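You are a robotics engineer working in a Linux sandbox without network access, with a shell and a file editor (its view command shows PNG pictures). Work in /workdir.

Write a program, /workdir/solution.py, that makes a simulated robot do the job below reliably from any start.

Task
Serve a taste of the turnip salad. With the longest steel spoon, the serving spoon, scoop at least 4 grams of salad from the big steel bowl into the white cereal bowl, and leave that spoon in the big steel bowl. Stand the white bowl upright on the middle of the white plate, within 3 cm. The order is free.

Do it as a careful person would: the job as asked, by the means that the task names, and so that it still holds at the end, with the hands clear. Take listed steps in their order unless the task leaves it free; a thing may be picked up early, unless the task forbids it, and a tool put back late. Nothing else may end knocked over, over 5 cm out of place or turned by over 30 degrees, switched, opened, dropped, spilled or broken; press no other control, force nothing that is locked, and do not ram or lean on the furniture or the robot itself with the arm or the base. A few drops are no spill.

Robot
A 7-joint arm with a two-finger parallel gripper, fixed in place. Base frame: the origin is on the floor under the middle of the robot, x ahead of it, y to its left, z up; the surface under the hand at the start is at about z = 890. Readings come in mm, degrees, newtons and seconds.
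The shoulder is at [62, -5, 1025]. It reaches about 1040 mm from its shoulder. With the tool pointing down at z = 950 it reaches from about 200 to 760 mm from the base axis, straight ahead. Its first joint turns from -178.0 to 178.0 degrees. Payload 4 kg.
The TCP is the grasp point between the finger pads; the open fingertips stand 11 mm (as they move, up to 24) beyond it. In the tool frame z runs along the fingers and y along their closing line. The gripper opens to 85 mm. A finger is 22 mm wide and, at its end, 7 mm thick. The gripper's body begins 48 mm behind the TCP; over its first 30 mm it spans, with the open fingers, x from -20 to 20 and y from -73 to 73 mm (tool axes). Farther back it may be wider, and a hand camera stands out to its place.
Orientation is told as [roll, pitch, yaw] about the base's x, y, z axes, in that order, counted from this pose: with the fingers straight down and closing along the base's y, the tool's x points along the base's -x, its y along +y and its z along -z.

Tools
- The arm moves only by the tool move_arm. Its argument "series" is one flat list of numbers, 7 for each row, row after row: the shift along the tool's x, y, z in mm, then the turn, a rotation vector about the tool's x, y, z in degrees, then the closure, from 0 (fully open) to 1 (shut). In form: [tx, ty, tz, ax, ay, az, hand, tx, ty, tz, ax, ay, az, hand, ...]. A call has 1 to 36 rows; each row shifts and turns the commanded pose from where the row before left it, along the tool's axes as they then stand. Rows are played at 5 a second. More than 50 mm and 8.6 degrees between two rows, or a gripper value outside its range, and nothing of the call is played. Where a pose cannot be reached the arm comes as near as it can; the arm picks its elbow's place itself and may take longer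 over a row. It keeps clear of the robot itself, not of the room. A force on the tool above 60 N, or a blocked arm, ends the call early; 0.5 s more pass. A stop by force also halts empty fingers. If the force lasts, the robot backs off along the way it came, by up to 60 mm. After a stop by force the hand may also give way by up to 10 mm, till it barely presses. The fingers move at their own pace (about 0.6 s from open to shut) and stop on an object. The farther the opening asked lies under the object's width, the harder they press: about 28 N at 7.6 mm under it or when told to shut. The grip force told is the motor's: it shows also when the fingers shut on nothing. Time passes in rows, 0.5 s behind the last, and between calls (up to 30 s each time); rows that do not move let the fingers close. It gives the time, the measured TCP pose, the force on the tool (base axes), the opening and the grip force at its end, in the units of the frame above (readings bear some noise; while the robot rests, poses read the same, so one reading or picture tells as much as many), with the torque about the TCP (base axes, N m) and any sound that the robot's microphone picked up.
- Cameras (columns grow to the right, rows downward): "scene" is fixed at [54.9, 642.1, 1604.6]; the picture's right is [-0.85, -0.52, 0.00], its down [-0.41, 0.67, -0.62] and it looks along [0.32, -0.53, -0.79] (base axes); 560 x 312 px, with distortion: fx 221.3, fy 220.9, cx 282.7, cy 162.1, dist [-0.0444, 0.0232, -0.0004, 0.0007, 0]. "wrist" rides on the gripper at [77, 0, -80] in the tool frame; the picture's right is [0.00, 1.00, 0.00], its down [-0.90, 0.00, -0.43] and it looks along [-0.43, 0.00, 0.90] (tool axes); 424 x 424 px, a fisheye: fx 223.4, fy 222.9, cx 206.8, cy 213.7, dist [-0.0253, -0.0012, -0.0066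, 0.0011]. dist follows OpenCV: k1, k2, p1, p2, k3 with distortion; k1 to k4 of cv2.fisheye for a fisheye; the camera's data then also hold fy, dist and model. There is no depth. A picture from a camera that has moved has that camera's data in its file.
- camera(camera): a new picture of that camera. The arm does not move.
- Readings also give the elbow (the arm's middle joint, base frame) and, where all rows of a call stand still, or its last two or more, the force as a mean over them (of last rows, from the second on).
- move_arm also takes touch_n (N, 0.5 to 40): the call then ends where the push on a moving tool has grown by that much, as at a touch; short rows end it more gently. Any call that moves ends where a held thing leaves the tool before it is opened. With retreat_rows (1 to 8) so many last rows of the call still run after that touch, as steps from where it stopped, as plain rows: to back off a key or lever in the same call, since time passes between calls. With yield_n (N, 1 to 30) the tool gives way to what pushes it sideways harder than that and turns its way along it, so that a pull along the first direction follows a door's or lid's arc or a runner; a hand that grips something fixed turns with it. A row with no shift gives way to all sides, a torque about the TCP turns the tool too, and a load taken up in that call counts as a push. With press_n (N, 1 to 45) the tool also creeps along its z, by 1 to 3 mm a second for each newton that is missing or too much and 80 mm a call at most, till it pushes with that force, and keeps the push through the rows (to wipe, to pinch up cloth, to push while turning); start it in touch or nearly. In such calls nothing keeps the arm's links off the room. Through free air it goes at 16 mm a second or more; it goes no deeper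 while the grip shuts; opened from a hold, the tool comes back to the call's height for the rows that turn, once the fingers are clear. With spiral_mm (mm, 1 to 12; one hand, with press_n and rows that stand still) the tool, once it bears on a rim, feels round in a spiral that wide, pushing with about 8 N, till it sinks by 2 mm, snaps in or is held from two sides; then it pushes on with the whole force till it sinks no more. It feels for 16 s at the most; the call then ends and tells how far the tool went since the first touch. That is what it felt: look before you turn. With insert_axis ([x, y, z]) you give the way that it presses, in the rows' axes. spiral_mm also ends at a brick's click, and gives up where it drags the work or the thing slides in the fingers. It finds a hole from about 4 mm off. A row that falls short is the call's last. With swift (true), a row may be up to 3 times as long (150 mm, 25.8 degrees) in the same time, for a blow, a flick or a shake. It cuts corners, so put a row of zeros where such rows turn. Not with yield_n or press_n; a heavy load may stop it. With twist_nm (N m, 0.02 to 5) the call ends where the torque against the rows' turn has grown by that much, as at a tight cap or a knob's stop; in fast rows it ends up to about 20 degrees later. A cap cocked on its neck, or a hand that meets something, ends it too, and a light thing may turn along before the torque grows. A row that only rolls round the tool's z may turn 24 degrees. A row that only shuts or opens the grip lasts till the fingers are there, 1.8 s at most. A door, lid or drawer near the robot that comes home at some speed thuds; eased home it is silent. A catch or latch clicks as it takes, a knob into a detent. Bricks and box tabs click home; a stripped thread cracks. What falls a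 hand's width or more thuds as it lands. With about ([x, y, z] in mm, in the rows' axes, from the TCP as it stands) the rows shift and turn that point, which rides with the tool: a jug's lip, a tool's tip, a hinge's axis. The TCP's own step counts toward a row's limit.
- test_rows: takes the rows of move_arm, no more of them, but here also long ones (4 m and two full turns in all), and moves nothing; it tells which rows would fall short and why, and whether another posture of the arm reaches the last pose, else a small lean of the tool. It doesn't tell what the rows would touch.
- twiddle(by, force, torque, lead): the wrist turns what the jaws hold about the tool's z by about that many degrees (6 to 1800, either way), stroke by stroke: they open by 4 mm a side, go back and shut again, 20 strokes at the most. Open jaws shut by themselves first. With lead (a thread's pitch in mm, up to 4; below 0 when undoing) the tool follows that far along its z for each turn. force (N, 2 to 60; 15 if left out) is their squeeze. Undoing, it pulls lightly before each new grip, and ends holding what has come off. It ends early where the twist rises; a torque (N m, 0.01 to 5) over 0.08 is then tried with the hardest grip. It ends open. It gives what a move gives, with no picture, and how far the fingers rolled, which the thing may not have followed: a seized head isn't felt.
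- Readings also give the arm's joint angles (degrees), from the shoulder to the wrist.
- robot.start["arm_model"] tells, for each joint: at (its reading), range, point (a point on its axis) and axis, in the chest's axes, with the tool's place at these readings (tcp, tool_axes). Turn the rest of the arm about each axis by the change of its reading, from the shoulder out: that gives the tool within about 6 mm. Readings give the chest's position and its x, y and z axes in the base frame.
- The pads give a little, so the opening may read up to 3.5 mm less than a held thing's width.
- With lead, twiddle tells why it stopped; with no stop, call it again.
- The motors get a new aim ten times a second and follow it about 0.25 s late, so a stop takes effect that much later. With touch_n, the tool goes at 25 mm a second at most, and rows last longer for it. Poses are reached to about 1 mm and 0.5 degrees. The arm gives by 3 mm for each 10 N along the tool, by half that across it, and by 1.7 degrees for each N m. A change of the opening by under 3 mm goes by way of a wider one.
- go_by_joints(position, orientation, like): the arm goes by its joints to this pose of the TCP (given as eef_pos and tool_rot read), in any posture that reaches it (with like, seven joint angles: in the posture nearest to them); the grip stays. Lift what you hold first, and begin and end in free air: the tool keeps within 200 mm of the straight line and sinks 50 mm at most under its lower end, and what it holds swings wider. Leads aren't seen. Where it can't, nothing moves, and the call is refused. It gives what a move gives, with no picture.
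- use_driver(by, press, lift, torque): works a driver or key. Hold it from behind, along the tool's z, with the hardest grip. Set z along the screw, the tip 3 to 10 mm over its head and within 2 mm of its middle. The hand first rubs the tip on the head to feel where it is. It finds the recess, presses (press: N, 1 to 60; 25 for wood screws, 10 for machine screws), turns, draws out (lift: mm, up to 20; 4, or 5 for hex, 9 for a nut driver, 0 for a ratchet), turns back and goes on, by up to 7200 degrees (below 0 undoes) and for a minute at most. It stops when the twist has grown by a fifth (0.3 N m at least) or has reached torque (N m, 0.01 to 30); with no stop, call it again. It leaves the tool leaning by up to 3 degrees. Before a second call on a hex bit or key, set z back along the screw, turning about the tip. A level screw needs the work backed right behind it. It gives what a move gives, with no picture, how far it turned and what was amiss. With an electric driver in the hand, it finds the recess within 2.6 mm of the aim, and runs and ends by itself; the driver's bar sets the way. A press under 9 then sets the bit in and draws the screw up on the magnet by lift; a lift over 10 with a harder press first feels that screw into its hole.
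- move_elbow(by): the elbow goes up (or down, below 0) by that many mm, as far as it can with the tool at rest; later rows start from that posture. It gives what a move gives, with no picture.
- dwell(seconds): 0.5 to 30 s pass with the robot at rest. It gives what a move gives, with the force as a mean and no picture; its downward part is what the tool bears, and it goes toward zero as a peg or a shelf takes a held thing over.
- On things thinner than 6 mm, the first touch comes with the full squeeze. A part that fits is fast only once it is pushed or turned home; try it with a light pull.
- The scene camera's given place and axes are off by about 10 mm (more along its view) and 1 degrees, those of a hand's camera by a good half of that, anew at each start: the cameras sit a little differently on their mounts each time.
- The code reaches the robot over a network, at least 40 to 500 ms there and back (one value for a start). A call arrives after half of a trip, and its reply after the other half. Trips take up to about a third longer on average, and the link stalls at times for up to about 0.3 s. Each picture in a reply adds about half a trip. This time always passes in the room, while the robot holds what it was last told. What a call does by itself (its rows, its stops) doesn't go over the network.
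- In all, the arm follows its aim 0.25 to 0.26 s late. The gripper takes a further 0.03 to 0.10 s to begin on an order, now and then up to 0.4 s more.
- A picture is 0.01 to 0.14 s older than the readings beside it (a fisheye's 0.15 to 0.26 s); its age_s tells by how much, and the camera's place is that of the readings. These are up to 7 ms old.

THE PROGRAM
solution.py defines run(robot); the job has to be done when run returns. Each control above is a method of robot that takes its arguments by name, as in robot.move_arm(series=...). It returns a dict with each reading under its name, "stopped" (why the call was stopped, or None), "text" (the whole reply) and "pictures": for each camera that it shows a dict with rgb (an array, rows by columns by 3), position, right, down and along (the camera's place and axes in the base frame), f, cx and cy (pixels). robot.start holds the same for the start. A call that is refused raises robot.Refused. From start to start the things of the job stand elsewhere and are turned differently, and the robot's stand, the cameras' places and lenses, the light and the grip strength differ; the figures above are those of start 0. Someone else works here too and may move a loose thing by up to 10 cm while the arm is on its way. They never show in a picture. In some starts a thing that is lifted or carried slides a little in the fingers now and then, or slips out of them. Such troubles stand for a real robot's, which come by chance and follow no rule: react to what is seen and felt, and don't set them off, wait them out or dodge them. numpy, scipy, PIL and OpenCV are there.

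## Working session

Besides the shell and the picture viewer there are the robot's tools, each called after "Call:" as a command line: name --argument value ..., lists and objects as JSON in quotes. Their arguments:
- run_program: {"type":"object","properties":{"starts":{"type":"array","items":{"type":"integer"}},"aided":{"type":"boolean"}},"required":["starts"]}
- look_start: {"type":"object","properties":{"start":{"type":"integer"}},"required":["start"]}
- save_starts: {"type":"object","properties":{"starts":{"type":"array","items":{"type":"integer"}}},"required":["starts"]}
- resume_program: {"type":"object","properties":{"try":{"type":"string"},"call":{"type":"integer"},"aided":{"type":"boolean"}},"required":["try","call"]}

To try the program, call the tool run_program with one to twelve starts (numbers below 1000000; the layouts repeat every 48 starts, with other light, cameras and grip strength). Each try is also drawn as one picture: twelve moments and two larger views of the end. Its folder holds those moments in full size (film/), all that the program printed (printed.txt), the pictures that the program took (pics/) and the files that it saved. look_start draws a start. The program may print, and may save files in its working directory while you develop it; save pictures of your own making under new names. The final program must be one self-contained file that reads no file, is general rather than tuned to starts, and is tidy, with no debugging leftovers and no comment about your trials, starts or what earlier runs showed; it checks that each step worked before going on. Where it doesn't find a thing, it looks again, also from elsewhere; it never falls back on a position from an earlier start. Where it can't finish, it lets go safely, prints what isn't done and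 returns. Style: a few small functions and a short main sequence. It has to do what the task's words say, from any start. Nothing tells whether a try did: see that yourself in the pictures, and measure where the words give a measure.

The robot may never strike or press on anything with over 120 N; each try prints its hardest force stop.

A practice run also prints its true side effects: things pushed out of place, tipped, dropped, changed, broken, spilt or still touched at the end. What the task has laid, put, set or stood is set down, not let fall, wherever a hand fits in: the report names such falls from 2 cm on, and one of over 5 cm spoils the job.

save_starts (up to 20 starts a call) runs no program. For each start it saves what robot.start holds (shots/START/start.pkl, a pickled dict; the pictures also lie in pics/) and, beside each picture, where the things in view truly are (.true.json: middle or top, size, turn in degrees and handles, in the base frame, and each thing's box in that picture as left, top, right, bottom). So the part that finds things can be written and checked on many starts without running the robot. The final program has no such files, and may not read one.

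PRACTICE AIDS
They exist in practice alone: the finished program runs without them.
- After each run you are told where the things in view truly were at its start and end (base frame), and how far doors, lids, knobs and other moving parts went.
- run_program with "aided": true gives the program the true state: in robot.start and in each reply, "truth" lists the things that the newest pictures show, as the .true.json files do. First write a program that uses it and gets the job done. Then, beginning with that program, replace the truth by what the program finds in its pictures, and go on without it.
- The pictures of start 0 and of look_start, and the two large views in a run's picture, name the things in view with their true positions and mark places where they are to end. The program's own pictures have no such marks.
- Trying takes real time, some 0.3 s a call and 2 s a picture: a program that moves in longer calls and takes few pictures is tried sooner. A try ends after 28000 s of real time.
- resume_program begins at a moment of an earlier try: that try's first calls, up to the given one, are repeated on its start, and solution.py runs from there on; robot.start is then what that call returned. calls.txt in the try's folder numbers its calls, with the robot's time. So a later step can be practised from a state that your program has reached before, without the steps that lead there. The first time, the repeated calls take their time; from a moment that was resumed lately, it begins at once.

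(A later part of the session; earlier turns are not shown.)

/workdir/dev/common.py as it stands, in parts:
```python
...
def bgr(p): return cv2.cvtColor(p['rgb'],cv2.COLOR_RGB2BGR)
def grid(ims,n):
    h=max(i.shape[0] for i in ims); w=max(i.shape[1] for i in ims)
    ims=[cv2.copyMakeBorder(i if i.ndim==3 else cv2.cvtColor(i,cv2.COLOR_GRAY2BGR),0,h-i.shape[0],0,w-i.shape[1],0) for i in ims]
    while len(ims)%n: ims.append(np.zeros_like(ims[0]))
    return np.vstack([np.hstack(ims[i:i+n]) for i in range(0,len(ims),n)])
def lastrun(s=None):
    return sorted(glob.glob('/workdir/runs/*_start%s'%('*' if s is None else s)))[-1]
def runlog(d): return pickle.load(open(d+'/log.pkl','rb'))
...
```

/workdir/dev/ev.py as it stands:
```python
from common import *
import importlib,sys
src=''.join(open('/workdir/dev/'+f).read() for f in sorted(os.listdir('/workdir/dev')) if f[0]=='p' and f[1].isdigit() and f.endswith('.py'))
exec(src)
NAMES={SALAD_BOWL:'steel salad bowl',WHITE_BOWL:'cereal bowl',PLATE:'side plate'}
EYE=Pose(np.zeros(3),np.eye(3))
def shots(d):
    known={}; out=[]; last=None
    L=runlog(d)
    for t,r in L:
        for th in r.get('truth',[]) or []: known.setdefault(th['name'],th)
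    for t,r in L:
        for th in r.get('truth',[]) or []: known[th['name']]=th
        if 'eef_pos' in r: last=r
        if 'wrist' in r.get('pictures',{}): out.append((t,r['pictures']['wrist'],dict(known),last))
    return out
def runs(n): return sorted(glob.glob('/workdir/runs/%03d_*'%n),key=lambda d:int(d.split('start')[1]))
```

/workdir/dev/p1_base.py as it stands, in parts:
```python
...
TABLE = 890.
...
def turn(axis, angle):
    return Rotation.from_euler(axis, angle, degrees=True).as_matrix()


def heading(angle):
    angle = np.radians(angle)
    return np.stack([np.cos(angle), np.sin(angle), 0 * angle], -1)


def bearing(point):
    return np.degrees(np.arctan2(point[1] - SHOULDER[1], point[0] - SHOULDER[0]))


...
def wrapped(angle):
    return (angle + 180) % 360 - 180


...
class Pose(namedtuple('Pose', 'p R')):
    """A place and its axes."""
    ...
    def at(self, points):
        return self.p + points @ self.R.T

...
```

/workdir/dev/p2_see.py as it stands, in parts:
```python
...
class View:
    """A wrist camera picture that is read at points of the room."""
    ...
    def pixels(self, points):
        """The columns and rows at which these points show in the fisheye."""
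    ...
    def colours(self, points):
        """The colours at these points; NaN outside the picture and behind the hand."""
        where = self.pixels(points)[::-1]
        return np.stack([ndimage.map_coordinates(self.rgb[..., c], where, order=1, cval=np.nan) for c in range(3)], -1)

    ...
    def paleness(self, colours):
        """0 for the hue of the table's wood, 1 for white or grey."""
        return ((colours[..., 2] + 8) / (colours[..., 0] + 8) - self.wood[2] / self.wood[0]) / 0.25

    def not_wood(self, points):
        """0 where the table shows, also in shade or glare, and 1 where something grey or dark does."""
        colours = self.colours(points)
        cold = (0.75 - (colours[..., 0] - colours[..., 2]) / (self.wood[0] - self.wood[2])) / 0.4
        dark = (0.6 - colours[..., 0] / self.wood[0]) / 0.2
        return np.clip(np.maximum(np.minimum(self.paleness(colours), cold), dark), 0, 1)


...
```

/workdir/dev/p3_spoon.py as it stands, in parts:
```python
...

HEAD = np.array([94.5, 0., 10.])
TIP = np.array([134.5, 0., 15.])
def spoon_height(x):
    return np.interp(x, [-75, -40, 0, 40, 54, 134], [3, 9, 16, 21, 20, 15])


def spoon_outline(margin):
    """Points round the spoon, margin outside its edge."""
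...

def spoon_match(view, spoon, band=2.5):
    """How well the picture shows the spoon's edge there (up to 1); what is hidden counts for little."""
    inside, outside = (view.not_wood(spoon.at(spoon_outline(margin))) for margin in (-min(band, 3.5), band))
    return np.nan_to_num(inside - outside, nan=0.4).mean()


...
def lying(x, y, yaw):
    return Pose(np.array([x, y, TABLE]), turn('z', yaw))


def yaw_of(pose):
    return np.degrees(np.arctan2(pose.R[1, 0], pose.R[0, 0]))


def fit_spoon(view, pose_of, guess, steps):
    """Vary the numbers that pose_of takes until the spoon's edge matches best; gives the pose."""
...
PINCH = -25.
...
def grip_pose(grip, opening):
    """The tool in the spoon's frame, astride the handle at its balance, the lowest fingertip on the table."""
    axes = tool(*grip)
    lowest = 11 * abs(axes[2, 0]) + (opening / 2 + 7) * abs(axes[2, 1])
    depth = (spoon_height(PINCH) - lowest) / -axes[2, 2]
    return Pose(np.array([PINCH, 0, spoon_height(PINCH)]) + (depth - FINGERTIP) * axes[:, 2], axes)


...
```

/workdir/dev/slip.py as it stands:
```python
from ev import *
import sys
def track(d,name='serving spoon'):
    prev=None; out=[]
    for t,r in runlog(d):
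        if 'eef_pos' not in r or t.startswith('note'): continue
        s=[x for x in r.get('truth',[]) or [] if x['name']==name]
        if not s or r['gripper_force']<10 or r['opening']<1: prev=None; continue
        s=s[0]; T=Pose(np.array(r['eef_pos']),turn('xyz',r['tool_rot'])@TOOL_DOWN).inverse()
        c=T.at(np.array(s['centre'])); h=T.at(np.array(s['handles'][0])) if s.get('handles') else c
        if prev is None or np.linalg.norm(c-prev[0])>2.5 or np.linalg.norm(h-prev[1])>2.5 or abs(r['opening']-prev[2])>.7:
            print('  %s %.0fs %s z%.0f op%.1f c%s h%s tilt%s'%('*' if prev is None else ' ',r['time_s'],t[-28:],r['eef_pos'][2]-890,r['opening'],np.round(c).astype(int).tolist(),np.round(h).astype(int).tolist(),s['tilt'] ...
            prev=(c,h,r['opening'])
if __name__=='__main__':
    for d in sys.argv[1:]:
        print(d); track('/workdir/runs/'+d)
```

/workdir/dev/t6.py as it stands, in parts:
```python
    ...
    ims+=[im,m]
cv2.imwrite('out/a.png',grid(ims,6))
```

Call:
run_program --starts '[1,2,25,37,11,57]' --aided true

```text
start 1: the program crashed; ended at 295 s after 182 calls; force stops 0; side effects: none; picture: runs/012_start1/film.png
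truly, at the start (base frame, mm): serving spoon middle [653.0, 568.0, 901.0], turned -102.0 degrees; steel salad bowl middle [318.0, 10.0, 953.0], turned -154.0 degrees; cereal bowl middle [272.0, 330.0, 924.0], turned -161.0 degrees; side plate middle [263.0, 618.0, 900.0], turned 18.0 degrees; measuring tablespoon middle [532.0, 263.0, 900.0], turned 38.0 degrees; small glass prep bowl middle [549.0, 361.0, 913.0], turned 170.0 degrees; black spatula middle [628.0, 158.0, 896.0], turned 6.0 degrees; measuring teaspoon middle [659.0, 248.0, 897.0], turned 15.0 degrees; small glass prep bowl middle [453.0, 470.0, 913.0], turned 90.0 degrees
truly, at the end (base frame, mm): serving spoon middle [629.0, 451.0, 910.0], turned -113.0 degrees; steel salad bowl middle [318.0, 10.0, 953.0], turned -154.0 degrees; cereal bowl middle [272.0, 330.0, 924.0], turned -161.0 degrees; side plate middle [263.0, 618.0, 900.0], turned 18.0 degrees; measuring tablespoon middle [532.0, 263.0, 900.0], turned 38.0 degrees; small glass prep bowl middle [538.0, 359.0, 913.0], turned 159.0 degrees; black spatula middle [628.0, 158.0, 896.0], turned 6.0 degrees; measuring teaspoon middle [659.0, 248.0, 897.0], turned 15.0 degrees
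Traceback (most recent call last):
  File "solution.py", line 821, in run
    try: real_run(REC)
         ~~~~~~~~^^^^^
  File "solution.py", line 789, in run
    serve(arm, places)
    ~~~~~^^^^^^^^^^^^^
  File "solution.py", line 709, in serve
    held = regauge_first(arm, take_spoon(arm, places))
                              ~~~~~~~~~~^^^^^^^^^^^^^
  File "solution.py", line 631, in take_spoon
    spoon = find_spoon(arm, places, near)
  File "solution.py", line 560, in find_spoon
    raise Unfinished('the serving spoon is not to be found')
<run_path>.Unfinished: the serving spoon is not to be found

start 2: the program ran to its end; ended at 167 s after 90 calls; force stops 0; side effects: serving spoon is still touched; picture: runs/012_start2/film.png
truly, at the start (base frame, mm): serving spoon middle [700.0, 486.0, 901.0], turned 167.0 degrees; steel salad bowl middle [368.0, 28.0, 953.0], turned 90.0 degrees; cereal bowl middle [243.0, 269.0, 924.0], turned 28.0 degrees; side plate middle [257.0, 559.0, 900.0], turned -168.0 degrees; measuring tablespoon middle [532.0, 213.0, 900.0], turned 38.0 degrees; small glass prep bowl middle [549.0, 311.0, 913.0], turned 170.0 degrees; black spatula middle [628.0, 108.0, 896.0], turned 6.0 degrees; small glass prep bowl middle [453.0, 420.0, 913.0], turned 90.0 degrees; measuring teaspoon middle [659.0, 198.0, 897.0], turned 15.0 degrees
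truly, at the end (base frame, mm): serving spoon middle [348.0, 113.0, 1037.0], turned -65.0 degrees; steel salad bowl middle [368.0, 28.0, 953.0], turned 90.0 degrees; cereal bowl middle [243.0, 269.0, 924.0], turned 28.0 degrees; side plate middle [257.0, 559.0, 900.0], turned -168.0 degrees; measuring tablespoon middle [532.0, 213.0, 900.0], turned 38.0 degrees; small glass prep bowl middle [549.0, 311.0, 913.0], turned 170.0 degrees; small glass prep bowl middle [453.0, 420.0, 913.0], turned 90.0 degrees; black spatula middle [628.0, 108.0, 896.0], turned 6.0 degrees; measuring teaspoon middle [659.0, 198.0, 897.0], turned 15.0 degrees; small glass prep bowl middle [464.0, 523.0, 913.0], turned 130.0 degrees
slipped 166.1 2.6

start 25: the program crashed; ended at 102 s after 52 calls; force stops 0; side effects: none; picture: runs/012_start25/film.png
truly, at the start (base frame, mm): serving spoon middle [796.0, 512.0, 901.0], turned -171.0 degrees; steel salad bowl middle [368.0, 28.0, 953.0], turned 90.0 degrees; cereal bowl middle [288.0, 276.0, 924.0], turned 97.0 degrees; side plate middle [290.0, 540.0, 900.0], turned 90.0 degrees; small glass prep bowl middle [453.0, 420.0, 913.0], turned 90.0 degrees
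truly, at the end (base frame, mm): serving spoon middle [796.0, 512.0, 901.0], turned -171.0 degrees; steel salad bowl middle [368.0, 28.0, 953.0], turned 90.0 degrees; cereal bowl middle [288.0, 276.0, 924.0], turned 97.0 degrees; side plate middle [290.0, 540.0, 900.0], turned 90.0 degrees; measuring tablespoon middle [532.0, 213.0, 900.0], turned 38.0 degrees; small glass prep bowl middle [549.0, 311.0, 913.0], turned 170.0 degrees; small glass prep bowl middle [453.0, 420.0, 913.0], turned 90.0 degrees; measuring teaspoon middle [659.0, 198.0, 897.0], turned 15.0 degrees; black spatula middle [628.0, 108.0, 896.0], turned 6.0 degrees; small glass prep bowl middle [464.0, 523.0, 913.0], turned 130.0 degrees
Traceback (most recent call last):
  File "solution.py", line 821, in run
    try: real_run(REC)
         ~~~~~~~~^^^^^
  File "solution.py", line 787, in run
    calibrate(arm, places)
    ~~~~~~~~~^^^^^^^^^^^^^
  File "solution.py", line 516, in calibrate
    raise Unfinished('the camera could not be calibrated')
<run_path>.Unfinished: the camera could not be calibrated

start 37: the program crashed; ended at 278 s after 140 calls; force stops 0; side effects: serving spoon is still touched; picture: runs/012_start37/film.png
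truly, at the start (base frame, mm): serving spoon middle [781.0, 501.0, 901.0], turned -106.0 degrees; steel salad bowl middle [418.0, -22.0, 953.0], turned 90.0 degrees; cereal bowl middle [302.0, 244.0, 924.0], turned 175.0 degrees; side plate middle [340.0, 490.0, 900.0], turned 90.0 degrees; measuring tablespoon middle [582.0, 163.0, 900.0], turned 38.0 degrees; small glass prep bowl middle [503.0, 370.0, 913.0], turned 90.0 degrees; small glass prep bowl middle [599.0, 261.0, 913.0], turned 170.0 degrees; small glass prep bowl middle [514.0, 473.0, 913.0], turned 130.0 degrees; measuring teaspoon middle [709.0, 148.0, 897.0], turned 15.0 degrees; black spatula middle [678.0, 57.0, 896.0], turned 6.0 degrees
truly, at the end (base frame, mm): serving spoon middle [395.0, 94.0, 1042.0], turned -78.0 degrees; steel salad bowl middle [418.0, -22.0, 953.0], turned 90.0 degrees; cereal bowl middle [302.0, 244.0, 924.0], turned 175.0 degrees; side plate middle [340.0, 490.0, 900.0], turned 90.0 degrees; measuring tablespoon middle [582.0, 163.0, 900.0], turned 38.0 degrees; small glass prep bowl middle [597.0, 259.0, 913.0], turned 168.0 degrees; small glass prep bowl middle [503.0, 370.0, 913.0], turned 90.0 degrees; black spatula middle [678.0, 57.0, 896.0], turned 6.0 degrees; measuring teaspoon middle [709.0, 148.0, 897.0], turned 15.0 degrees; small glass prep bowl middle [514.0, 473.0, 913.0], turned 130.0 degrees
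Traceback (most recent call last):
  File "solution.py", line 821, in run
    try: real_run(REC)
         ~~~~~~~~^^^^^
  File "solution.py", line 789, in run
    serve(arm, places)
    ~~~~~^^^^^^^^^^^^^
  File "solution.py", line 727, in serve
    held = hover(arm, places, SALAD_BOWL, held)
  File "solution.py", line 698, in hover
    raise Unfinished(f'the {vessel.name} is lost from view')
<run_path>.Unfinished: the steel bowl is lost from view

start 11: the program crashed; ended at 445 s after 279 calls; force stops 0; side effects: none; picture: runs/012_start11/film.png
truly, at the start (base frame, mm): serving spoon middle [723.0, 519.0, 901.0], turned -79.0 degrees; steel salad bowl middle [418.0, 28.0, 953.0], turned 90.0 degrees; cereal bowl middle [320.0, 270.0, 924.0], turned 53.0 degrees; side plate middle [309.0, 553.0, 900.0], turned 2.0 degrees
truly, at the end (base frame, mm): serving spoon middle [682.0, 493.0, 901.0], turned -98.0 degrees; steel salad bowl middle [418.0, 28.0, 953.0], turned 90.0 degrees; cereal bowl middle [320.0, 270.0, 924.0], turned 53.0 degrees; side plate middle [309.0, 553.0, 900.0], turned 2.0 degrees; small glass prep bowl middle [514.0, 523.0, 913.0], turned 130.0 degrees; small glass prep bowl middle [503.0, 420.0, 913.0], turned 90.0 degrees; small glass prep bowl middle [599.0, 311.0, 913.0], turned 170.0 degrees; sponge middle [860.0, 340.0, 906.0]
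Traceback (most recent call last):
  File "solution.py", line 821, in run
    try: real_run(REC)
         ~~~~~~~~^^^^^
  File "solution.py", line 789, in run
    serve(arm, places)
    ~~~~~^^^^^^^^^^^^^
  File "solution.py", line 709, in serve
    held = regauge_first(arm, take_spoon(arm, places))
                              ~~~~~~~~~~^^^^^^^^^^^^^
  File "solution.py", line 646, in take_spoon
    raise Unfinished('the serving spoon could not be gripped')
<run_path>.Unfinished: the serving spoon could not be gripped

start 57: the program ran to its end; ended at 270 s after 146 calls; force stops 0; side effects: none; picture: runs/012_start57/film.png
truly, at the start (base frame, mm): serving spoon middle [685.0, 458.0, 901.0], turned 100.0 degrees; steel salad bowl middle [368.0, 28.0, 953.0], turned 90.0 degrees; cereal bowl middle [264.0, 274.0, 924.0], turned 26.0 degrees; side plate middle [290.0, 540.0, 900.0], turned 90.0 degrees; measuring tablespoon middle [532.0, 213.0, 900.0], turned 38.0 degrees; black spatula middle [628.0, 108.0, 896.0], turned 6.0 degrees
truly, at the end (base frame, mm): serving spoon middle [361.0, 75.0, 990.0], turned -73.0 degrees; steel salad bowl middle [368.0, 28.0, 953.0], turned 90.0 degrees; cereal bowl middle [294.0, 542.0, 930.0], turned 117.0 degrees; side plate middle [290.0, 540.0, 900.0], turned 90.0 degrees; small glass prep bowl middle [453.0, 420.0, 913.0], turned 90.0 degrees; small glass prep bowl middle [464.0, 523.0, 913.0], turned 130.0 degrees; small glass prep bowl middle [549.0, 311.0, 913.0], turned 170.0 degrees; measuring tablespoon middle [532.0, 213.0, 900.0], turned 38.0 degrees
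```

```bash
cd /workdir/dev; for s in 1 2 37; do echo == $s; python lg.py $s | grep -v -E 'STOP.*force on the tool changed|survey|calib' | sed 's/ 890|/|/; s/ 0 0)/)/g; s/vessel=//; s/spoon=//;s/, 901\]/]/' | cut -c1-125; done
```

```text
== 1
25s p5 recheck white bowl place=[272, 331, 890] score=0.80 op 85.3  true [272, 330]
52s p10 spoon (652 568|-102) op 85.3  true [653, 568] y-102 t0
56s p11 plan grip=(180, 30, -9) place=(700 344|-40) landing=(180, 30, -24) op 85.3 
65s p12 still (652 567|-102) off=0.98 share=0.83 op 28.3  true [653, 568] y-102 t0
72s p13 still (653 568|-102) off=0.93 share=0.83 op 28.3  true [653, 568] y-102 t0
75s p13 gripped  op 11.9 
77s p13 lifted  op 11.9 
78s p13 up  op 2.4 
95s p15 spoon (642 573|-122) op 85.2  true [642, 573] y-120 t17
99s p16 plan grip=(180, 30, 0) place=(658 445|112) landing=(180, 30, 24) op 85.2 
109s p17 still (643 575|-121) off=2.08 share=0.83 op 27.8  true [642, 573] y-120 t17
116s p18 still (642 576|-122) off=1.45 share=0.83 op 27.8  true [642, 573] y-120 t17
119s p18 gripped  op 12.9 
121s p18 lifted  op 2.3 
137s p20 spoon (650 564|-103) op 85.3  true [650, 564] y-104 t10
141s p21 plan grip=(180, 40, 0) place=(650 452|-72) landing=(180, 40, -3) op 85.3 
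150s p22 still (652 565|-102) off=2.17 share=0.77 op 27.7  true [650, 564] y-104 t10
157s p23 still (652 563|-102) off=1.99 share=0.77 op 27.7  true [650, 564] y-104 t10
160s p23 gripped  op 12.4 
162s p23 lifted  op 12.4 
164s p23 up  op 12.4 
166s p23 turned  op 2.8 
170s p23 landed  op 2.8 
183s p25 spoon (646 445|-94) op 84.8  true [646, 446] y-95 t14
187s p26 plan grip=(180, 25, 0) place=(662 429|104) landing=(180, 25, 24) op 84.8 
195s p27 still (648 446|-93) off=2.32 share=0.83 op 28.1  true [646, 446] y-95 t14
202s p28 still (648 447|-93) off=1.05 share=0.83 op 28.1  true [646, 446] y-95 t14
205s p28 gripped  op 2.3 
218s p30 spoon (637 449|-105) op 85.2  true [637, 449] y-105 t14
222s p31 plan grip=(180, 20, 0) place=(637 465|104) landing=(180, 20, 24) op 85.2 
230s p32 still (637 452|-104) off=3.53 share=0.86 op 27.7  true [637, 449] y-105 t14
237s p33 still (637 451|-104) off=1.43 share=0.77 op 27.8  true [637, 449] y-105 t14
240s p33 gripped  op 2.5 
== 2
28s p6 recheck white bowl place=[244, 263, 890] score=0.79 op 85.3  true [243, 269]
56s p11 spoon (699 487|168) op 85.3  true [700, 486] y167 t0
60s p12 plan grip=(180, 35, 6) place=(619 455|112) landing=(180, 35, 24) op 85.3 
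68s p13 still (699 486|168) off=1.51 share=0.77 op 28.2  true [700, 486] y167 t0
74s p14 still (699 486|168) off=0.51 share=0.77 op 28.2  true [700, 486] y167 t0
77s p14 gripped  op 11.9 
79s p14 lifted  op 11.9 
81s p14 up  op 11.9 
87s p14 turned  op 11.9 
91s p14 landed  op 11.9 
105s p16 spoon (622 462|111) op 85.0  true [621, 461] y111 t17
105s p16 grip grip=(0, 35, 0) op 85.0 
113s p17 still (624 462|113) off=2.85 share=0.96 op 28.3  true [621, 461] y111 t17
120s p18 still (625 458|113) off=4.36 share=0.86 op 28.3  true [621, 461] y111 t17
123s p18 gripped  op 12.7 
124s p18 lifted  op 12.7 
126s p18 up  op 12.7 
128s p19 regauge (618 456 955|113 -2 0) share=0.76 was=(619 453 954|113) op 12.7  true [616, 457, 966] y115 t17
149s p20 regauge (489 143 1040|-75 -4 0) share=0.38 was=(488 143 1042|-75 -8 0) op 12.5  true [490, 144, 1051] y-72 t22
149s p20 recheck steel bowl place=[366, 29, 890] score=0.49 op 12.5  true [368, 28]
154s p21 stands steel bowl place=[367, 23, 890] score=0.21 op 12.5  true [368, 28]
== 37
28s p6 recheck white bowl place=[297, 244, 890] score=0.78 op 85.1  true [302, 244]
56s p11 spoon (780 501|-106) op 85.1  true [781, 501] y-106 t0
60s p12 plan grip=(180, 45, -12) place=(668 357|-48) landing=(180, 45, -21) op 85.1 
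69s p13 still (781 499|-105) off=1.88 share=0.71 op 28.6  true [781, 501] y-106 t0
76s p14 still (782 500|-105) off=1.44 share=0.80 op 28.6  true [781, 501] y-106 t0
79s p14 gripped  op 12.0 
81s p14 lifted  op 12.0 
83s p14 up  op 12.0 
89s p14 turned  op 12.0 
94s p14 landed  op 12.0 
108s p16 spoon (669 356|-49) op 85.4  true [669, 357] y-49 t0
108s p16 grip grip=(0, 35, 3) op 85.4 
117s p17 still (669 357|-50) off=1.73 share=1.00 op 27.8  true [669, 357] y-49 t0
124s p18 still (670 358|-50) off=0.72 share=0.96 op 27.8  true [669, 357] y-49 t0
126s p18 gripped  op 12.6 
128s p18 lifted  op 12.6 
130s p18 up  op 12.6 
131s p19 regauge (667 358 955|-50 -1 -0) share=1.00 was=(668 357 955|-50 0 -0) op 12.6  true [668, 358, 965] y-51 t0
140s p20 regauge (542 90 1038|-83 -4 0) share=0.79 was=(540 85 1040|-83 -8 0) op 12.6  true [541, 86, 1048] y-82 t4
140s p20 recheck steel bowl place=[432, -15, 890] score=0.50 op 12.6  true [418, -22]
145s p21 stands steel bowl place=[417, -20, 890] score=0.27 op 12.6  true [418, -22]
157s p22 regauge (418 75 1029|-81 18 0) share=0.42 was=(418 71 1039|-81 -8 0) op 12.6  true [419, 69, 1037] y-80 t16
166s p23 regauge (212 301 1027|-33 19 0) share=0.24 was=(220 295 1039|-34 -8 0) op 12.6  true [222, 293, 1040] y-32 t10
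166s p23 stands white bowl place=[315, 439, 890] score=0.24 op 12.6  true [302, 244]
173s p23 poured  op 12.1 
181s p24 regauge (265 374 1033|-34 7 0) share=0.81 was=(270 370 1040|-34 -8 0) op 12.1  true [265, 373, 1041] y-32 t7
181s p24 area area=2732 op 12.1 
191s p25 regauge (556 93 1037|-82 -0 0) share=0.50 was=(556 96 1040|-82 -8 0) op 11.6  true [554, 102, 1044] y-80 t5
191s p25 recheck steel bowl place=[418, -20, 890] score=0.57 op 11.6  true [418, -22]
196s p26 stands steel bowl place=[405, -18, 890] score=0.20 op 11.6  true [418, -22]
209s p27 regauge (405 70 1030|-82 14 0) share=0.43 was=(406 65 1040|-82 -8 0) op 11.3  true [403, 76, 1041] y-81 t4
217s p28 regauge (213 298 1029|-34 17 0) share=0.43 was=(220 295 1039|-34 -8 0) op 11.3  true [210, 301, 1040] y-32 t4
217s p28 stands white bowl place=[302, 244, 890] score=0.11 op 11.3  true [302, 244]
224s p28 poured  op 11.3 
232s p29 regauge (260 379 1033|-34 1 0) share=0.86 was=(270 371 1039|-34 -8 0) op 11.3  true [261, 376, 1040] y-32 t4
232s p29 area area=3800 op 11.3 
242s p30 regauge (541 90 1038|-83 -4 0) share=0.61 was=(543 88 1040|-83 -8 0) op 10.7  true [540, 91, 1045] y-81 t6
242s p30 recheck steel bowl place=[414, -13, 890] score=0.41 op 10.7  true [418, -22]
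248s p31 stands steel bowl place=[423, -30, 890] score=0.11 op 10.7  true [418, -22]
252s p32 regauge (536 105 1038|-82 -7 0) share=0.55 was=(536 97 1040|-82 -8 0) op 10.7  true [536, 99, 1046] y-80 t9
252s p32 recheck steel bowl place=[414, -22, 890] score=0.38 op 10.7  true [418, -22]
258s p33 stands steel bowl place=[422, -29, 890] score=0.11 op 10.7  true [418, -22]
263s p34 regauge (541 91 1036|-83 -0 0) share=0.56 was=(541 85 1040|-83 -8 0) op 10.0  true [540, 93, 1043] y-81 t5
263s p34 recheck steel bowl place=[416, -3, 890] score=0.38 op 10.0  true [418, -22]
268s p35 stands steel bowl place=[420, -24, 890] score=0.13 op 10.0  true [418, -22]
273s p36 regauge (534 118 1033|-80 7 0) share=0.40 was=(536 111 1040|-80 -8 0) op 10.0  true [534, 119, 1043] y-78 t5
273s p36 recheck steel bowl place=[414, -4, 890] score=0.39 op 10.0  true [418, -22]
278s p37 stands steel bowl place=[423, -27, 890] score=0.13 op 10.0  true [418, -22]
```

```bash
cd /workdir/dev; python slip.py 012_start37 012_start2 012_start1| cut -c1-130 | sed 's/serve\///; s/take_spoon\///' | head -60; python lg.py 11 gripped lifted up turned plan grip landed| grep -v -E 'STOP.*force on the tool changed' | cut -c1-100 | tr '\n' ';' | sed 's/ 890|/|/g; s/ 0 0)/)/g'; echo; python lg.py 11 spoon | grep -v STOP| awk '{print $(NF-1),$NF}' | tr '\n' ';'; python lg.py 25 | cut -c1-120
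```

```text
012_start37
  * 79s e/pick_up/grip/go z31 op12.0 c[-18, -1, 10] h[7, -1, 37] tilt1
  * 126s e/pick_up/grip/go z29 op12.6 c[20, 0, 36] h[-12, 0, 15] tilt0
    139s er/look_past_spoon/travel/go z174 op12.6 c[17, 0, 38] h[-12, 0, 14] tilt4
    156s go z174 op12.6 c[7, -1, 46] h[-12, 0, 13] tilt16
    165s travel/go z173 op12.6 c[10, 0, 44] h[-12, -1, 14] tilt10
    173s go z190 op12.1 c[7, 0, 38] h[-18, 0, 10] tilt83
    178s go z173 op12.1 c[3, 0, 37] h[-21, 0, 9] tilt7
    189s er/look_past_spoon/travel/go z174 op11.6 c[-2, 0, 35] h[-23, 0, 4] tilt5
    208s go z172 op11.3 c[-7, 0, 32] h[-25, 0, 0] tilt4
    240s er/look_past_spoon/travel/go z174 op10.7 c[-11, 0, 29] h[-26, 0, -4] tilt6
    256s er/look_past_spoon/travel/go z174 op10.7 c[-14, 1, 26] h[-27, 0, -9] tilt5
    261s er/look_past_spoon/travel/go z175 op10.0 c[-16, 0, 23] h[-27, 0, -12] tilt5
012_start2
  * 77s e/pick_up/grip/go z30 op11.9 c[-23, 0, 7] h[6, 1, 29] tilt0
  * 123s e/pick_up/grip/go z29 op12.7 c[19, -1, 35] h[-12, 0, 14] tilt17
    165s go z175 op2.6 c[10, -6, 45] h[-10, 0, 13] tilt93
012_start1
  * 75s e/pick_up/grip/go z30 op11.9 c[-23, 0, 10] h[10, 0, 29] tilt0
    78s pick_up/go z96 op2.4 c[-25, -5, 16] h[7, 1, 35] tilt77
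    83s pick_up/go z46 op2.4 c[-26, -5, 15] h[5, -1, 37] tilt80
  * 119s e/pick_up/grip/go z28 op12.9 c[-25, 1, 5] h[7, 1, 24] tilt17
    121s /pick_up/shift/go z40 op2.3 c[-22, 5, 0] h[8, 0, 22] tilt90
  * 160s e/pick_up/grip/go z27 op12.4 c[-23, -1, 2] h[6, 0, 27] tilt10
    166s poon/lay_elsewhere/travel/go z89 op2.8 c[-24, -5, 5] h[6, 1, 26] tilt86
    170s /lay_elsewhere/go z35 op2.8 c[-21, -5, 1] h[5, 0, 28] tilt86
  * 205s e/pick_up/grip/go z31 op2.3 c[-21, -4, 2] h[10, 1, 20] tilt88
  * 240s e/pick_up/grip/go z28 op2.5 c[-24, -5, 0] h[11, 0, 16] tilt87
   14s STOP survey/look/travel/go None row 9 (row 9: the arm would meet the robot's body; short by 4;63s p12 plan grip=(180, 40, -18) place=(675 407|-56) landing=(180, 40, -18) op 85.0 ;82s p14 gripped  op 3.1 ;99s p17 plan grip=(180, 50, 0) place=(667 503|-80) landing=(180, 50, 0) op 85.2 ;118s p19 gripped  op 12.5 ;120s p19 lifted  op 12.5 ;122s p19 up  op 0.0 ;   123s STOP serve/take_spoon/pick_up/go stopped in row 1: the held thing left the tool; th [] [717,;140s p22 plan grip=(0, 5, 33) place=(657 453|24) landing=(0, 5, 24) op 85.2 ;162s p24 gripped  op 0.2 ;183s p27 plan grip=(0, 0, 33) place=(644 453|16) landing=(0, 0, 24) op 84.8 ;202s p29 gripped  op 0.0 ;   203s STOP serve/take_spoon/pick_up/go stopped in row 1: the held thing left the tool; th [] [701,;221s p32 plan grip=(0, 0, 33) place=(650 436|8) landing=(0, 0, 24) op 85.4 ;242s p34 gripped  op 0.0 ;262s p37 plan grip=(180, 10, -33) place=(677 490|-80) landing=(180, 10, -24) op 85.3 ;281s p39 gripped  op 0.4 ;300s p42 plan grip=(180, 20, -33) place=(671 397|-40) landing=(180, 20, -24) op 85.1 ;318s p44 gripped  op 2.9 ;337s p47 plan grip=(180, 50, -18) place=(665 492|-80) landing=(180, 50, -18) op 85.3 ;356s p49 gripped  op 11.5 ;358s p49 lifted  op 11.5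 ;360s p49 up  op 11.5 ;362s p49 turned  op 11.5 ;367s p49 landed  op 11.2 ;383s p52 plan grip=(0, 0, 27) place=(647 433|0) landing=(0, 0, 24) op 85.1 ;420s p57 plan grip=(0, 0, 27) place=(647 448|16) landing=(0, 0, 24) op 85.3 ;440s p59 gripped  op 0.1 ;
y-79 t0;y-96 t17;y-57 t17;y-58 t17;y-58 t0;y-66 t14;y-72 t14;y-85 t17;y-79 t17;y-79 t17;   14s STOP survey/look/travel/go None row 10 (row 10: the arm would meet the robot's body; short by 20.0 mm and 3.0 deg
24s p5 survey places={white bowl:[291, 277, 890], plate:[297, 535, 890], steel bowl:[372, 25, 890]} op 85.3 
31s p6 recheck vessel=white bowl place=[288, 273, 890] score=0.65 op 85.3  true [288, 276]
47s p9 calib mount=(-0 2 -6|-0 -0 0) misfit=inf op 85.3 
58s p10 recheck vessel=white bowl place=[291, 272, 890] score=0.66 op 85.3  true [288, 276]
74s p13 calib mount=(-0 2 -7|-0 -0 0) misfit=inf op 85.3 
85s p14 recheck vessel=white bowl place=[287, 274, 890] score=0.64 op 85.3  true [288, 276]
102s p17 calib mount=(-0 2 -7|-0 -0 -0) misfit=inf op 85.3 
```

```bash
cd /workdir/dev; cat > t8.py <<'E'
from ev import *
def lying4(x,y,yaw,roll): return Pose(np.array([x,y,TABLE+0.1*abs(roll)]),turn('ZX',[yaw,roll]))
def items(d):
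    mount=EYE; known={}; pic=None; last=None
    for t,r in runlog(d):
        if t=='note:calib': mount=Pose(*r['mount'])
        if t in('note:spoon','note:still'): yield t[5:],View(pic,mount,last['opening']),Pose(*r['spoon']),known['serving spoon']
        if t.startswith('note'): continue
        for th in r.get('truth',[]) or []: known[th['name']]=th
        if 'eef_pos' in r: last=r
        if 'wrist' in r.get('pictures',{}): pic=r['pictures']['wrist']
if __name__=='__main__':
  for d in runs(11)+runs(12):
    line=d[-11:]+': '
    for tag,v,sp,tr in items(d):
        if tag!='spoon': continue
        fits=[fit_spoon(v,lying4,np.array([*sp.p[:2],yaw_of(sp),r]),[3,3,1.5,6]) for r in (-14,0,14)]
        f=max(fits,key=lambda f:spoon_match(v,f)); roll=Rotation.from_matrix(f.R).as_euler('ZYX',degrees=True)[2]
        line+=' %d/%.0f(y%.0f)'%(tr['tilt'],roll,wrapped(yaw_of(f)-bearing(f.p)))
    print(line)
E
python t8.py; python - <<'E'
from t8 import *
ims=[]
for d in (lastrun(1),lastrun(11),lastrun(2)):
    for tag,v,sp,tr in items(d):
        if tag!='spoon': continue
        c=v.pixels(sp.at(np.array([70.,0,15]))).astype(int); im=bgr(v.picture); K=5
        x0,y0=max(c[0]-45,0),max(c[1]-45,0); im=cv2.resize(im[y0:y0+90,x0:x0+90],None,fx=3,fy=3,interpolation=cv2.INTER_CUBIC)
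        for u,w in v.pixels(sp.at(spoon_outline(0))).T: cv2.circle(im,(int((u-x0+.5)*3),int((w-y0+.5)*3)),1,(0,255,0),-1)
        cv2.putText(im,str(tr['tilt']),(5,20),0,.7,(0,0,255),2); ims.append(im)
cv2.imwrite('out/a.png',grid(ims,6))
E
```

```text
/011_start1:  0/2(y-146) 17/9(y-148) 0/-3(y80) 10/-9(y69) 14/-12(y46)
011_start55:  0/-2(y-118) 0/-1(y-123) 3/5(y-85)
011_start57:  0/-4(y63)
/012_start1:  0/2(y-146) 17/10(y-166) 10/-7(y-148) 14/-11(y-133) 14/-9(y-144)
/012_start2:  0/-0(y130) 17/12(y72)
012_start11:  0/-5(y-118) 17/2(y-136) 17/25(y-95) 17/19(y-97) 0/-1(y-97) 14/-15(y-105) 14/-16(y-111) 17/-9(y-127) 17/-6(y-122) 17/-5(y-122)
012_start25: 
012_start37:  0/0(y-141) 0/4(y-79)
012_start57:  0/-5(y63) 0/-5(y71)
```

View /workdir/dev/out/a.png

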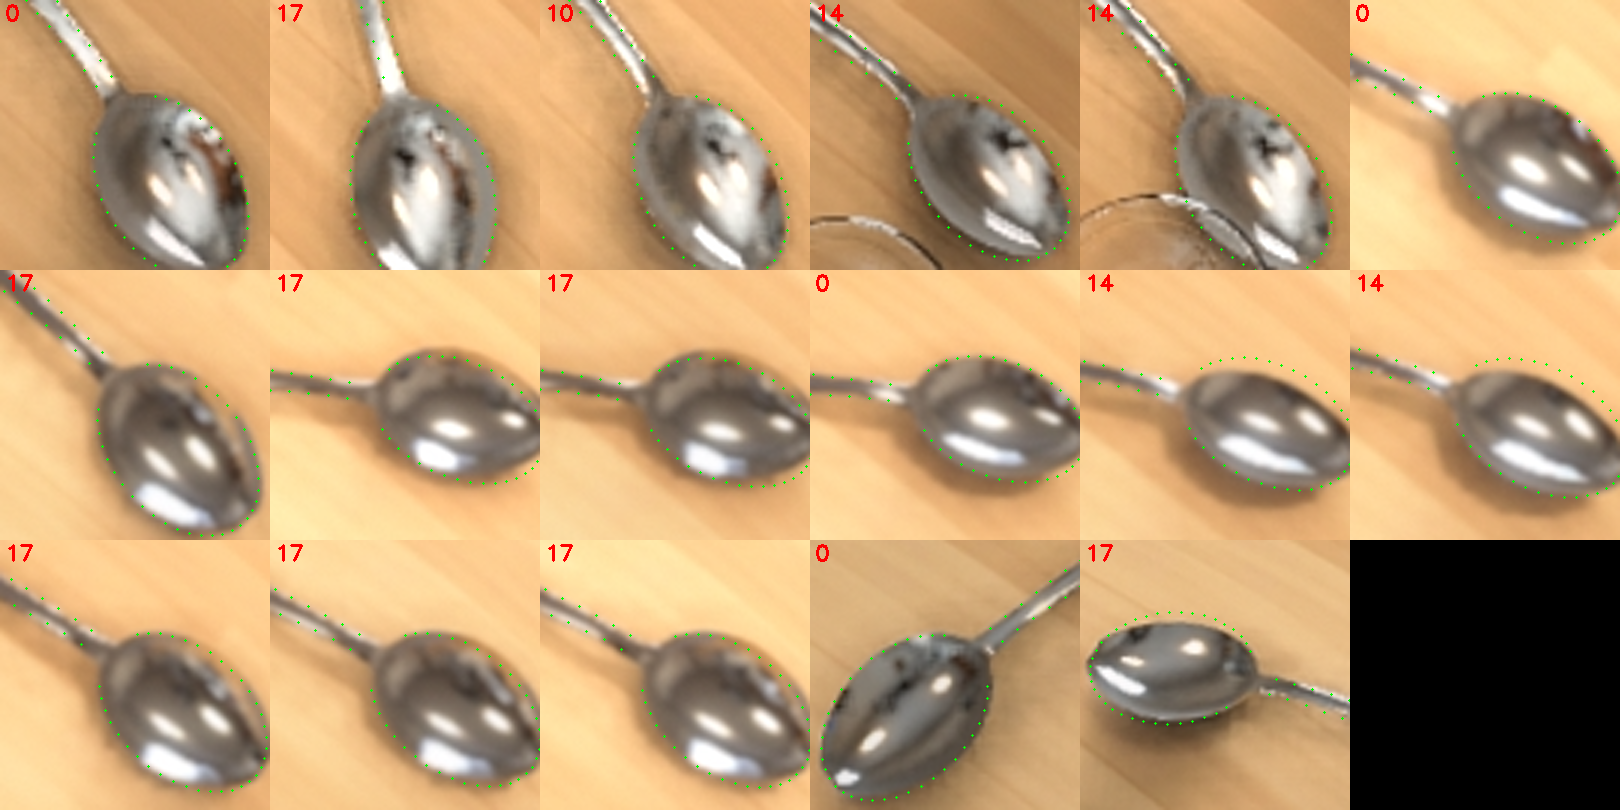

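```bash
cd /workdir/dev; cat > t9.py <<'E'
from t8 import *
from scipy.spatial import cKDTree
ang=np.radians(np.linspace(-160,160,321))
def head(q,ang=ang):
    cx,a,b,egg,sq,z0,z1,z2=q
    c,s=np.cos(ang),np.sin(ang)
    return np.column_stack([cx+a*c,b*s*(1-egg*c+sq*c*c),z0+z1*c+z2*c*c])
q0=np.array([94.5,40,28,0.1,0,17.5,-2.5,0])
data=[]
for d in runs(11)+runs(12):
    for tag,v,sp,tr in items(d):
        if tr['tilt']>0: continue
        if np.linalg.norm(sp.p[:2]-tr['centre'][:2])>8: continue
        sp=lying(*sp.p[:2],yaw_of(sp))
        P=head(q0,np.radians(np.linspace(-140,140,57))); T=np.gradient(P,axis=0); N=np.column_stack([T[:,1],-T[:,0],0*T[:,0]]); N/=np.linalg.norm(N,axis=1)[:,None]
        o=np.arange(-7,7.1,.25); pts=sp.at(P[:,None]+N[:,None]*o[:,None]); c=v.colours(pts)
        g=np.gradient(v.paleness(c),axis=1); ok=np.isfinite(g).all(1)
        if ok.sum()<50: continue
        k=g[ok].argmin(1); e=pts[ok][np.arange(ok.sum()),k]
        data.append((v,sp,v.pixels(e).T,tag))
print(len(data),[t[3][:2]+'%.0f'%np.linalg.norm(t[0].pose.p-t[1].at(HEAD)) for t in data])
def res(x):
    out=[]
    for i,(v,sp,e,tag) in enumerate(data):
        dx,dy=x[8+2*i:10+2*i]; c=v.pixels(sp.at(head(x[:8])+[dx,dy,0])).T
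        j=cKDTree(c).query(e)[1]; t=np.gradient(c,axis=0)[j]; t/=np.linalg.norm(t,axis=1)[:,None]; r=e-c[j]
        out+=[r[:,0]*t[:,1]-r[:,1]*t[:,0],[dx/2,dy/2]]
    return np.concatenate(out)
r=optimize.least_squares(res,np.r_[q0,np.zeros(2*len(data))],loss='cauchy',f_scale=.7,diff_step=1e-3)
print(np.round(r.x[:8],2),np.median(abs(r.fun)),np.round(r.x[8:],1))
ims=[]
for i,(v,sp,e,tag) in enumerate(data):
    c=v.pixels(sp.at(head(r.x[:8],ang[::8])+[*r.x[8+2*i:10+2*i],0])).T; m=c.mean(0); h=np.ptp(c,axis=0).max()*.7; K=140/h
    im=cv2.warpAffine(bgr(v.picture),np.array([[K,0,140-K*m[0]],[0,K,140-K*m[1]]]),(280,280),flags=cv2.INTER_CUBIC)
    for u in (c-m)*K+140: cv2.circle(im,tuple(int(x) for x in u),1,(0,255,0),-1)
    for u in (e-m)*K+140: cv2.circle(im,tuple(int(x) for x in u),1,(0,0,255),-1)
    ims.append(im)
cv2.imwrite('out/a.png',grid(ims[:18],6))
E
python t9.py
```

```text
19 ['sp279', 'sp308', 'sp289', 'sp286', 'sp314', 'st176', 'st154', 'sp279', 'sp283', 'sp289', 'sp304', 'sp283', 'sp316', 'st198', 'st174', 'sp314', 'sp310', 'st186', 'st164']
[92.82 36.84 27.65  0.1  -0.   19.29  3.77 -0.53] 0.4450513116934283 [ 1.6 -0.4  0.6  1.4  0.2 -1.3  1.7 -1.1 -1.5  1.2 -1.2 -0.3 -3.  -0.4
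  1.6 -0.4  2.1  0.7  1.2  0.3  0.4 -0.9  1.4 -0.2 -0.1 -0.9 -0.4  0.4
 -0.5  0.4 -1.2  1.  -1.6  1.8 -3.1 -0.1 -5.   0.2]
```

View /workdir/dev/out/a.png

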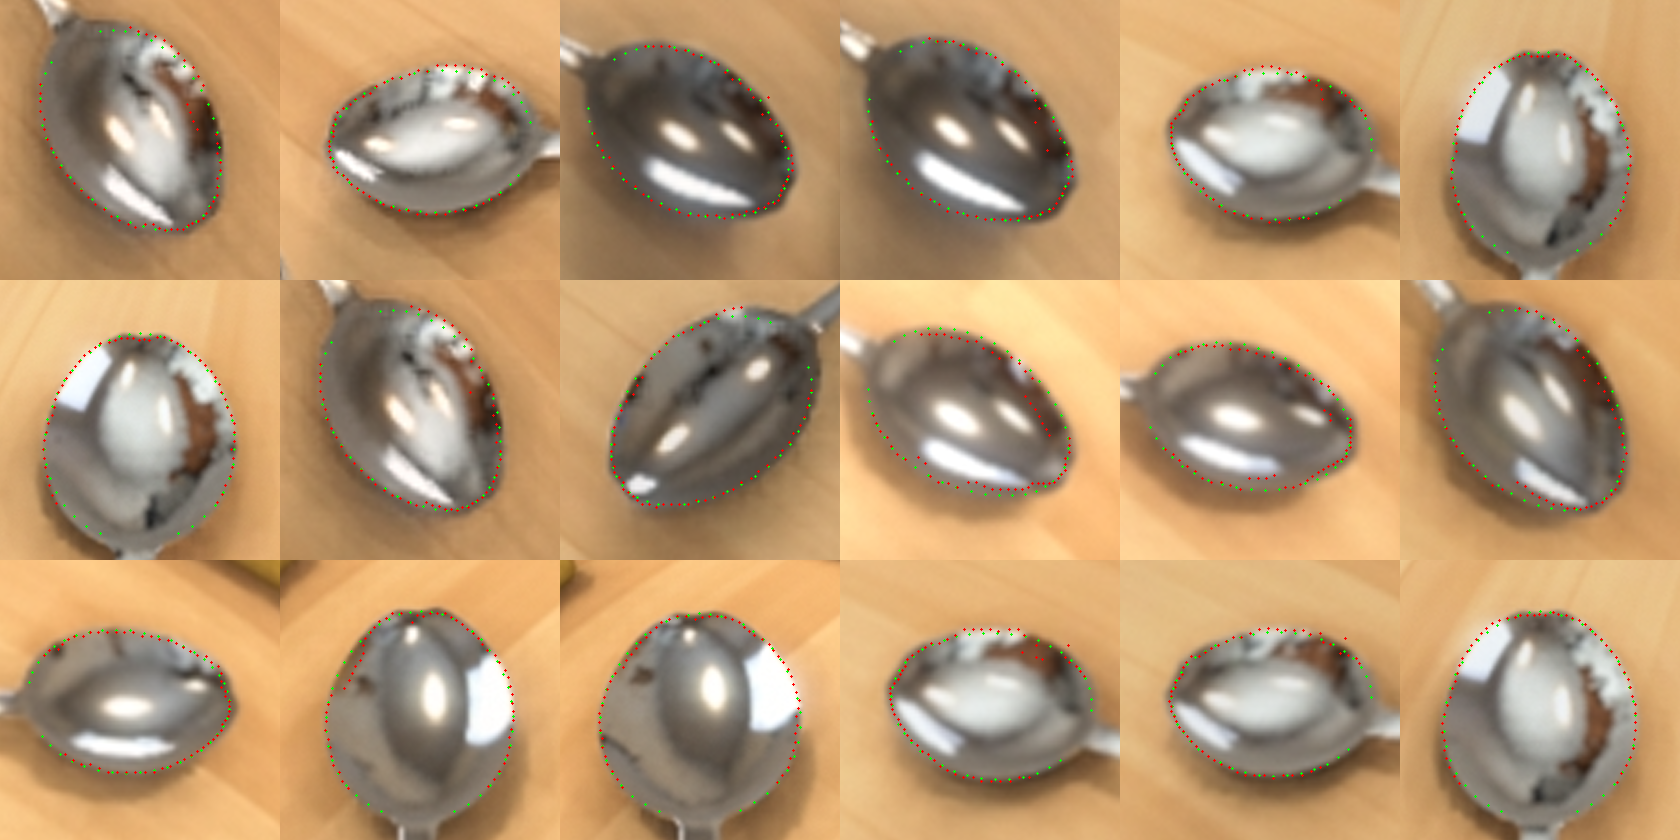

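```bash
cd /workdir/dev; cat > t10.py <<'E'
from t8 import *
from scipy.spatial import cKDTree
XS=[-134,-100,-65,-35,-10,15,35,55]
def model(q,n=321,m=120):
    cx,a,b,egg,z0,z1=q[:6]; Z=q[6:14]; W=q[14:22]; e=q[22]
    ang=np.radians(np.linspace(-155,155,n)); c,s=np.cos(ang),np.sin(ang)
    H=np.column_stack([cx+a*c,b*s*(1-egg*c),z0+z1*c])
    x=np.linspace(e+8,50,m); z=np.interp(x,XS,Z); w=np.interp(x,XS,W)
    t=np.radians(np.linspace(100,260,n//10)); E=np.column_stack([e+W[0]+W[0]*np.cos(t),W[0]*np.sin(t),Z[0]+0*t])
    return [H,np.column_stack([x,w,z])[::-1],E,np.column_stack([x,-w,z])]
q0=np.r_[94.5,38,27.6,.1,19,2, 3,3,4,10,14,18,20,19, 8,8,7.3,6.3,5.4,4.5,3.8,4,-134]
data=[]
for d in runs(11)+runs(12):
    for tag,v,sp,tr in items(d):
        if tr['tilt']>0: continue
        if np.linalg.norm(sp.p[:2]-tr['centre'][:2])>8: continue
        sp=lying(*tr['centre'][:2],tr['yaw']); E=[]
        for P in model(q0,61,40):
            T=np.gradient(P,axis=0); N=np.column_stack([T[:,1],-T[:,0],0*T[:,0]]); N/=np.linalg.norm(N,axis=1)[:,None]
            o=np.arange(-5,8.1,.25); pts=sp.at(P[:,None]+N[:,None]*o[:,None]); c=v.colours(pts)
            g=np.gradient(v.paleness(c),axis=1); ok=np.isfinite(g).all(1)&(g.min(1)<-.03)
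            k=g[ok].argmin(1); E.append(v.pixels(pts[ok][np.arange(ok.sum()),k]).T)
        data.append((v,sp,E,tag))
print(len(data))
def pose(x,i): return data[i][1]@Pose(np.r_[x[23+3*i:25+3*i],0],turn('z',x[25+3*i]))
def res(x):
    out=[(x[:23]-q0)/10]; M=model(x[:23])
    for i,(v,sp,E,tag) in enumerate(data):
        ps=pose(x,i)
        for e,P in zip(E,M):
            if not len(e): continue
            c=v.pixels(ps.at(P)).T
            j=cKDTree(c).query(e)[1]; t=np.gradient(c,axis=0)[j]; t/=np.linalg.norm(t,axis=1)[:,None]; r=e-c[j]
            out.append(r[:,0]*t[:,1]-r[:,1]*t[:,0])
        out.append(x[23+3*i:26+3*i]/[1.5,1.5,.5])
    return np.concatenate(out)
from scipy.optimize._numdiff import approx_derivative
r=optimize.least_squares(res,np.r_[q0,np.zeros(3*len(data))],jac=lambda x:approx_derivative(res,x,method='2-point',abs_step=.02),loss='soft_l1',f_scale=.5,max_nfev=15)
x=r.x; print(np.round(x[:6],2),'Z',np.round(x[6:14],1),'W',np.round(x[14:22],1),x[22].round(1),np.median(abs(r.fun)),np.round(x[23:].reshape(-1,3).std(0),1),np.round(x[23:].reshape(-1,3).mean(0),1))
E
time python t10.py
```

```text
33
[9.344e+01 3.777e+01 2.784e+01 9.000e-02 1.784e+01 3.210e+00] Z [ 3.5  3.2  6.6 12.1 16.2 20.  22.2 21.1] W [7.8 7.8 7.4 5.8 4.9 4.1 4.  5.1] -131.3 0.5749858830088952 [0.9 0.9 0.3] [-0.  -0.1  0.1]
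real	0m21.831s
user	0m22.939s
sys	0m0.376s
```

```bash
cd /workdir/dev; python - <<'E'
s=open('p3_spoon.py').read()
a=s.index('HEAD = np.array'); b=s.index('def spoon_match')
s=s[:a]+'''HEAD = np.array([93.5, 0., 18.])
TIP = np.array([133., 0., 21.])


def on_handle(x):
    """The point on the handle's back, this far along the spoon."""
    return np.stack([x, 0 * x, np.interp(x, [-90, -65, -35, 15, 35], [3, 6.5, 12, 19.5, 21.5])], -1)


def spoon_outline(margin):
    """Points round the spoon, margin outside its edge; the last 36 are those of its egg-shaped head."""
    along = np.linspace(-124, 44, 22)
    half = np.outer(np.interp(along, [-75, -35, 15], [8, 6.2, 4.4]) + margin, [0, 1, 0])
    end = on_handle(-124.5) + (8 + margin) * heading(np.linspace(120, 240, 7))
    x, y, _ = heading(np.linspace(-145, 145, 36)).T
    head = HEAD + np.column_stack([(38.7 + margin) * x, (28.3 + margin - 2.6 * x) * y, 3.2 * x])
    return np.vstack([on_handle(along) + half, on_handle(along) - half, end, head])


'''+s[b:]
s=s.replace("spoon_height(PINCH) - lowest","on_handle(PINCH)[2] - lowest").replace("np.array([PINCH, 0, spoon_height(PINCH)])","on_handle(PINCH)")
open('p3_spoon.py','w').write(s)
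E
cat > t11.py <<'E'
from t8 import *
def head_match(v,sp,band):
    i,o=(v.not_wood(sp.at(spoon_outline(m)[-36:])) for m in (-band,band)); return np.nan_to_num(i-o,nan=.4).mean()
for d in runs(11)+runs(12):
    line=d[-11:]+': '
    for tag,v,sp,tr in items(d):
        if np.isnan(v.not_wood(sp.at(spoon_outline(0)[-36:]))).any() or np.linalg.norm(sp.p[:2]-tr['centre'][:2])>12: continue
        fits=[fit_spoon(v,lying4,np.array([*sp.p[:2],yaw_of(sp),r]),[3,3,1.5,6]) for r in (-14,0,14)]
        f=max(fits,key=lambda f:spoon_match(v,f)); roll=Rotation.from_matrix(f.R).as_euler('ZYX',degrees=True)[2]
        b=optimize.minimize(lambda n:-sum(head_match(v,f@Pose(np.r_[n[:2],0],turn('x',n[2])),b) for b in (1,2)),np.zeros(3),method='Nelder-Mead',options={'initial_simplex':np.vstack([np.zeros(3),np.diag([2,2,6])]),'xatol':.2}).x
        line+=' %s%d/%.0f/%.0f'%(tag[1],tr['tilt'],roll,roll+b[2])
    print(line)
E
python t11.py
```

```text
/011_start1:  p0/4/20 p17/16/15 p0/-4/-4 p10/-7/-7 t10/-4/-9 t10/-15/-17 p14/-5/-17 t14/-8/-14 t14/1/-9
011_start55:  p0/-2/4 p0/-1/8 p3/6/12 t3/-8/-7 t3/-10/-5
011_start57:  p0/-3/-2 t0/-2/-0 t0/-2/-0
/012_start1:  p0/3/20 p17/18/15 p10/-10/-8 p14/-11/-12 p14/-10/-6
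/012_start2:  p0/-5/-3 p17/10/9 t17/10/18 t17/4/10
012_start11:  p0/-7/-8 p17/3/15 p17/-1/-7 p17/0/-5 p0/-5/-6 p14/-17/-18 p14/-17/-17 p17/-9/-10 p17/-6/-6 p17/7/14
012_start25: 
012_start37:  p0/2/-4 p0/0/-1 t0/-5/-2 t0/-3/-4
012_start57:  p0/-4/-3 p0/-6/-3 t0/-3/-0 t0/-5/-4
```

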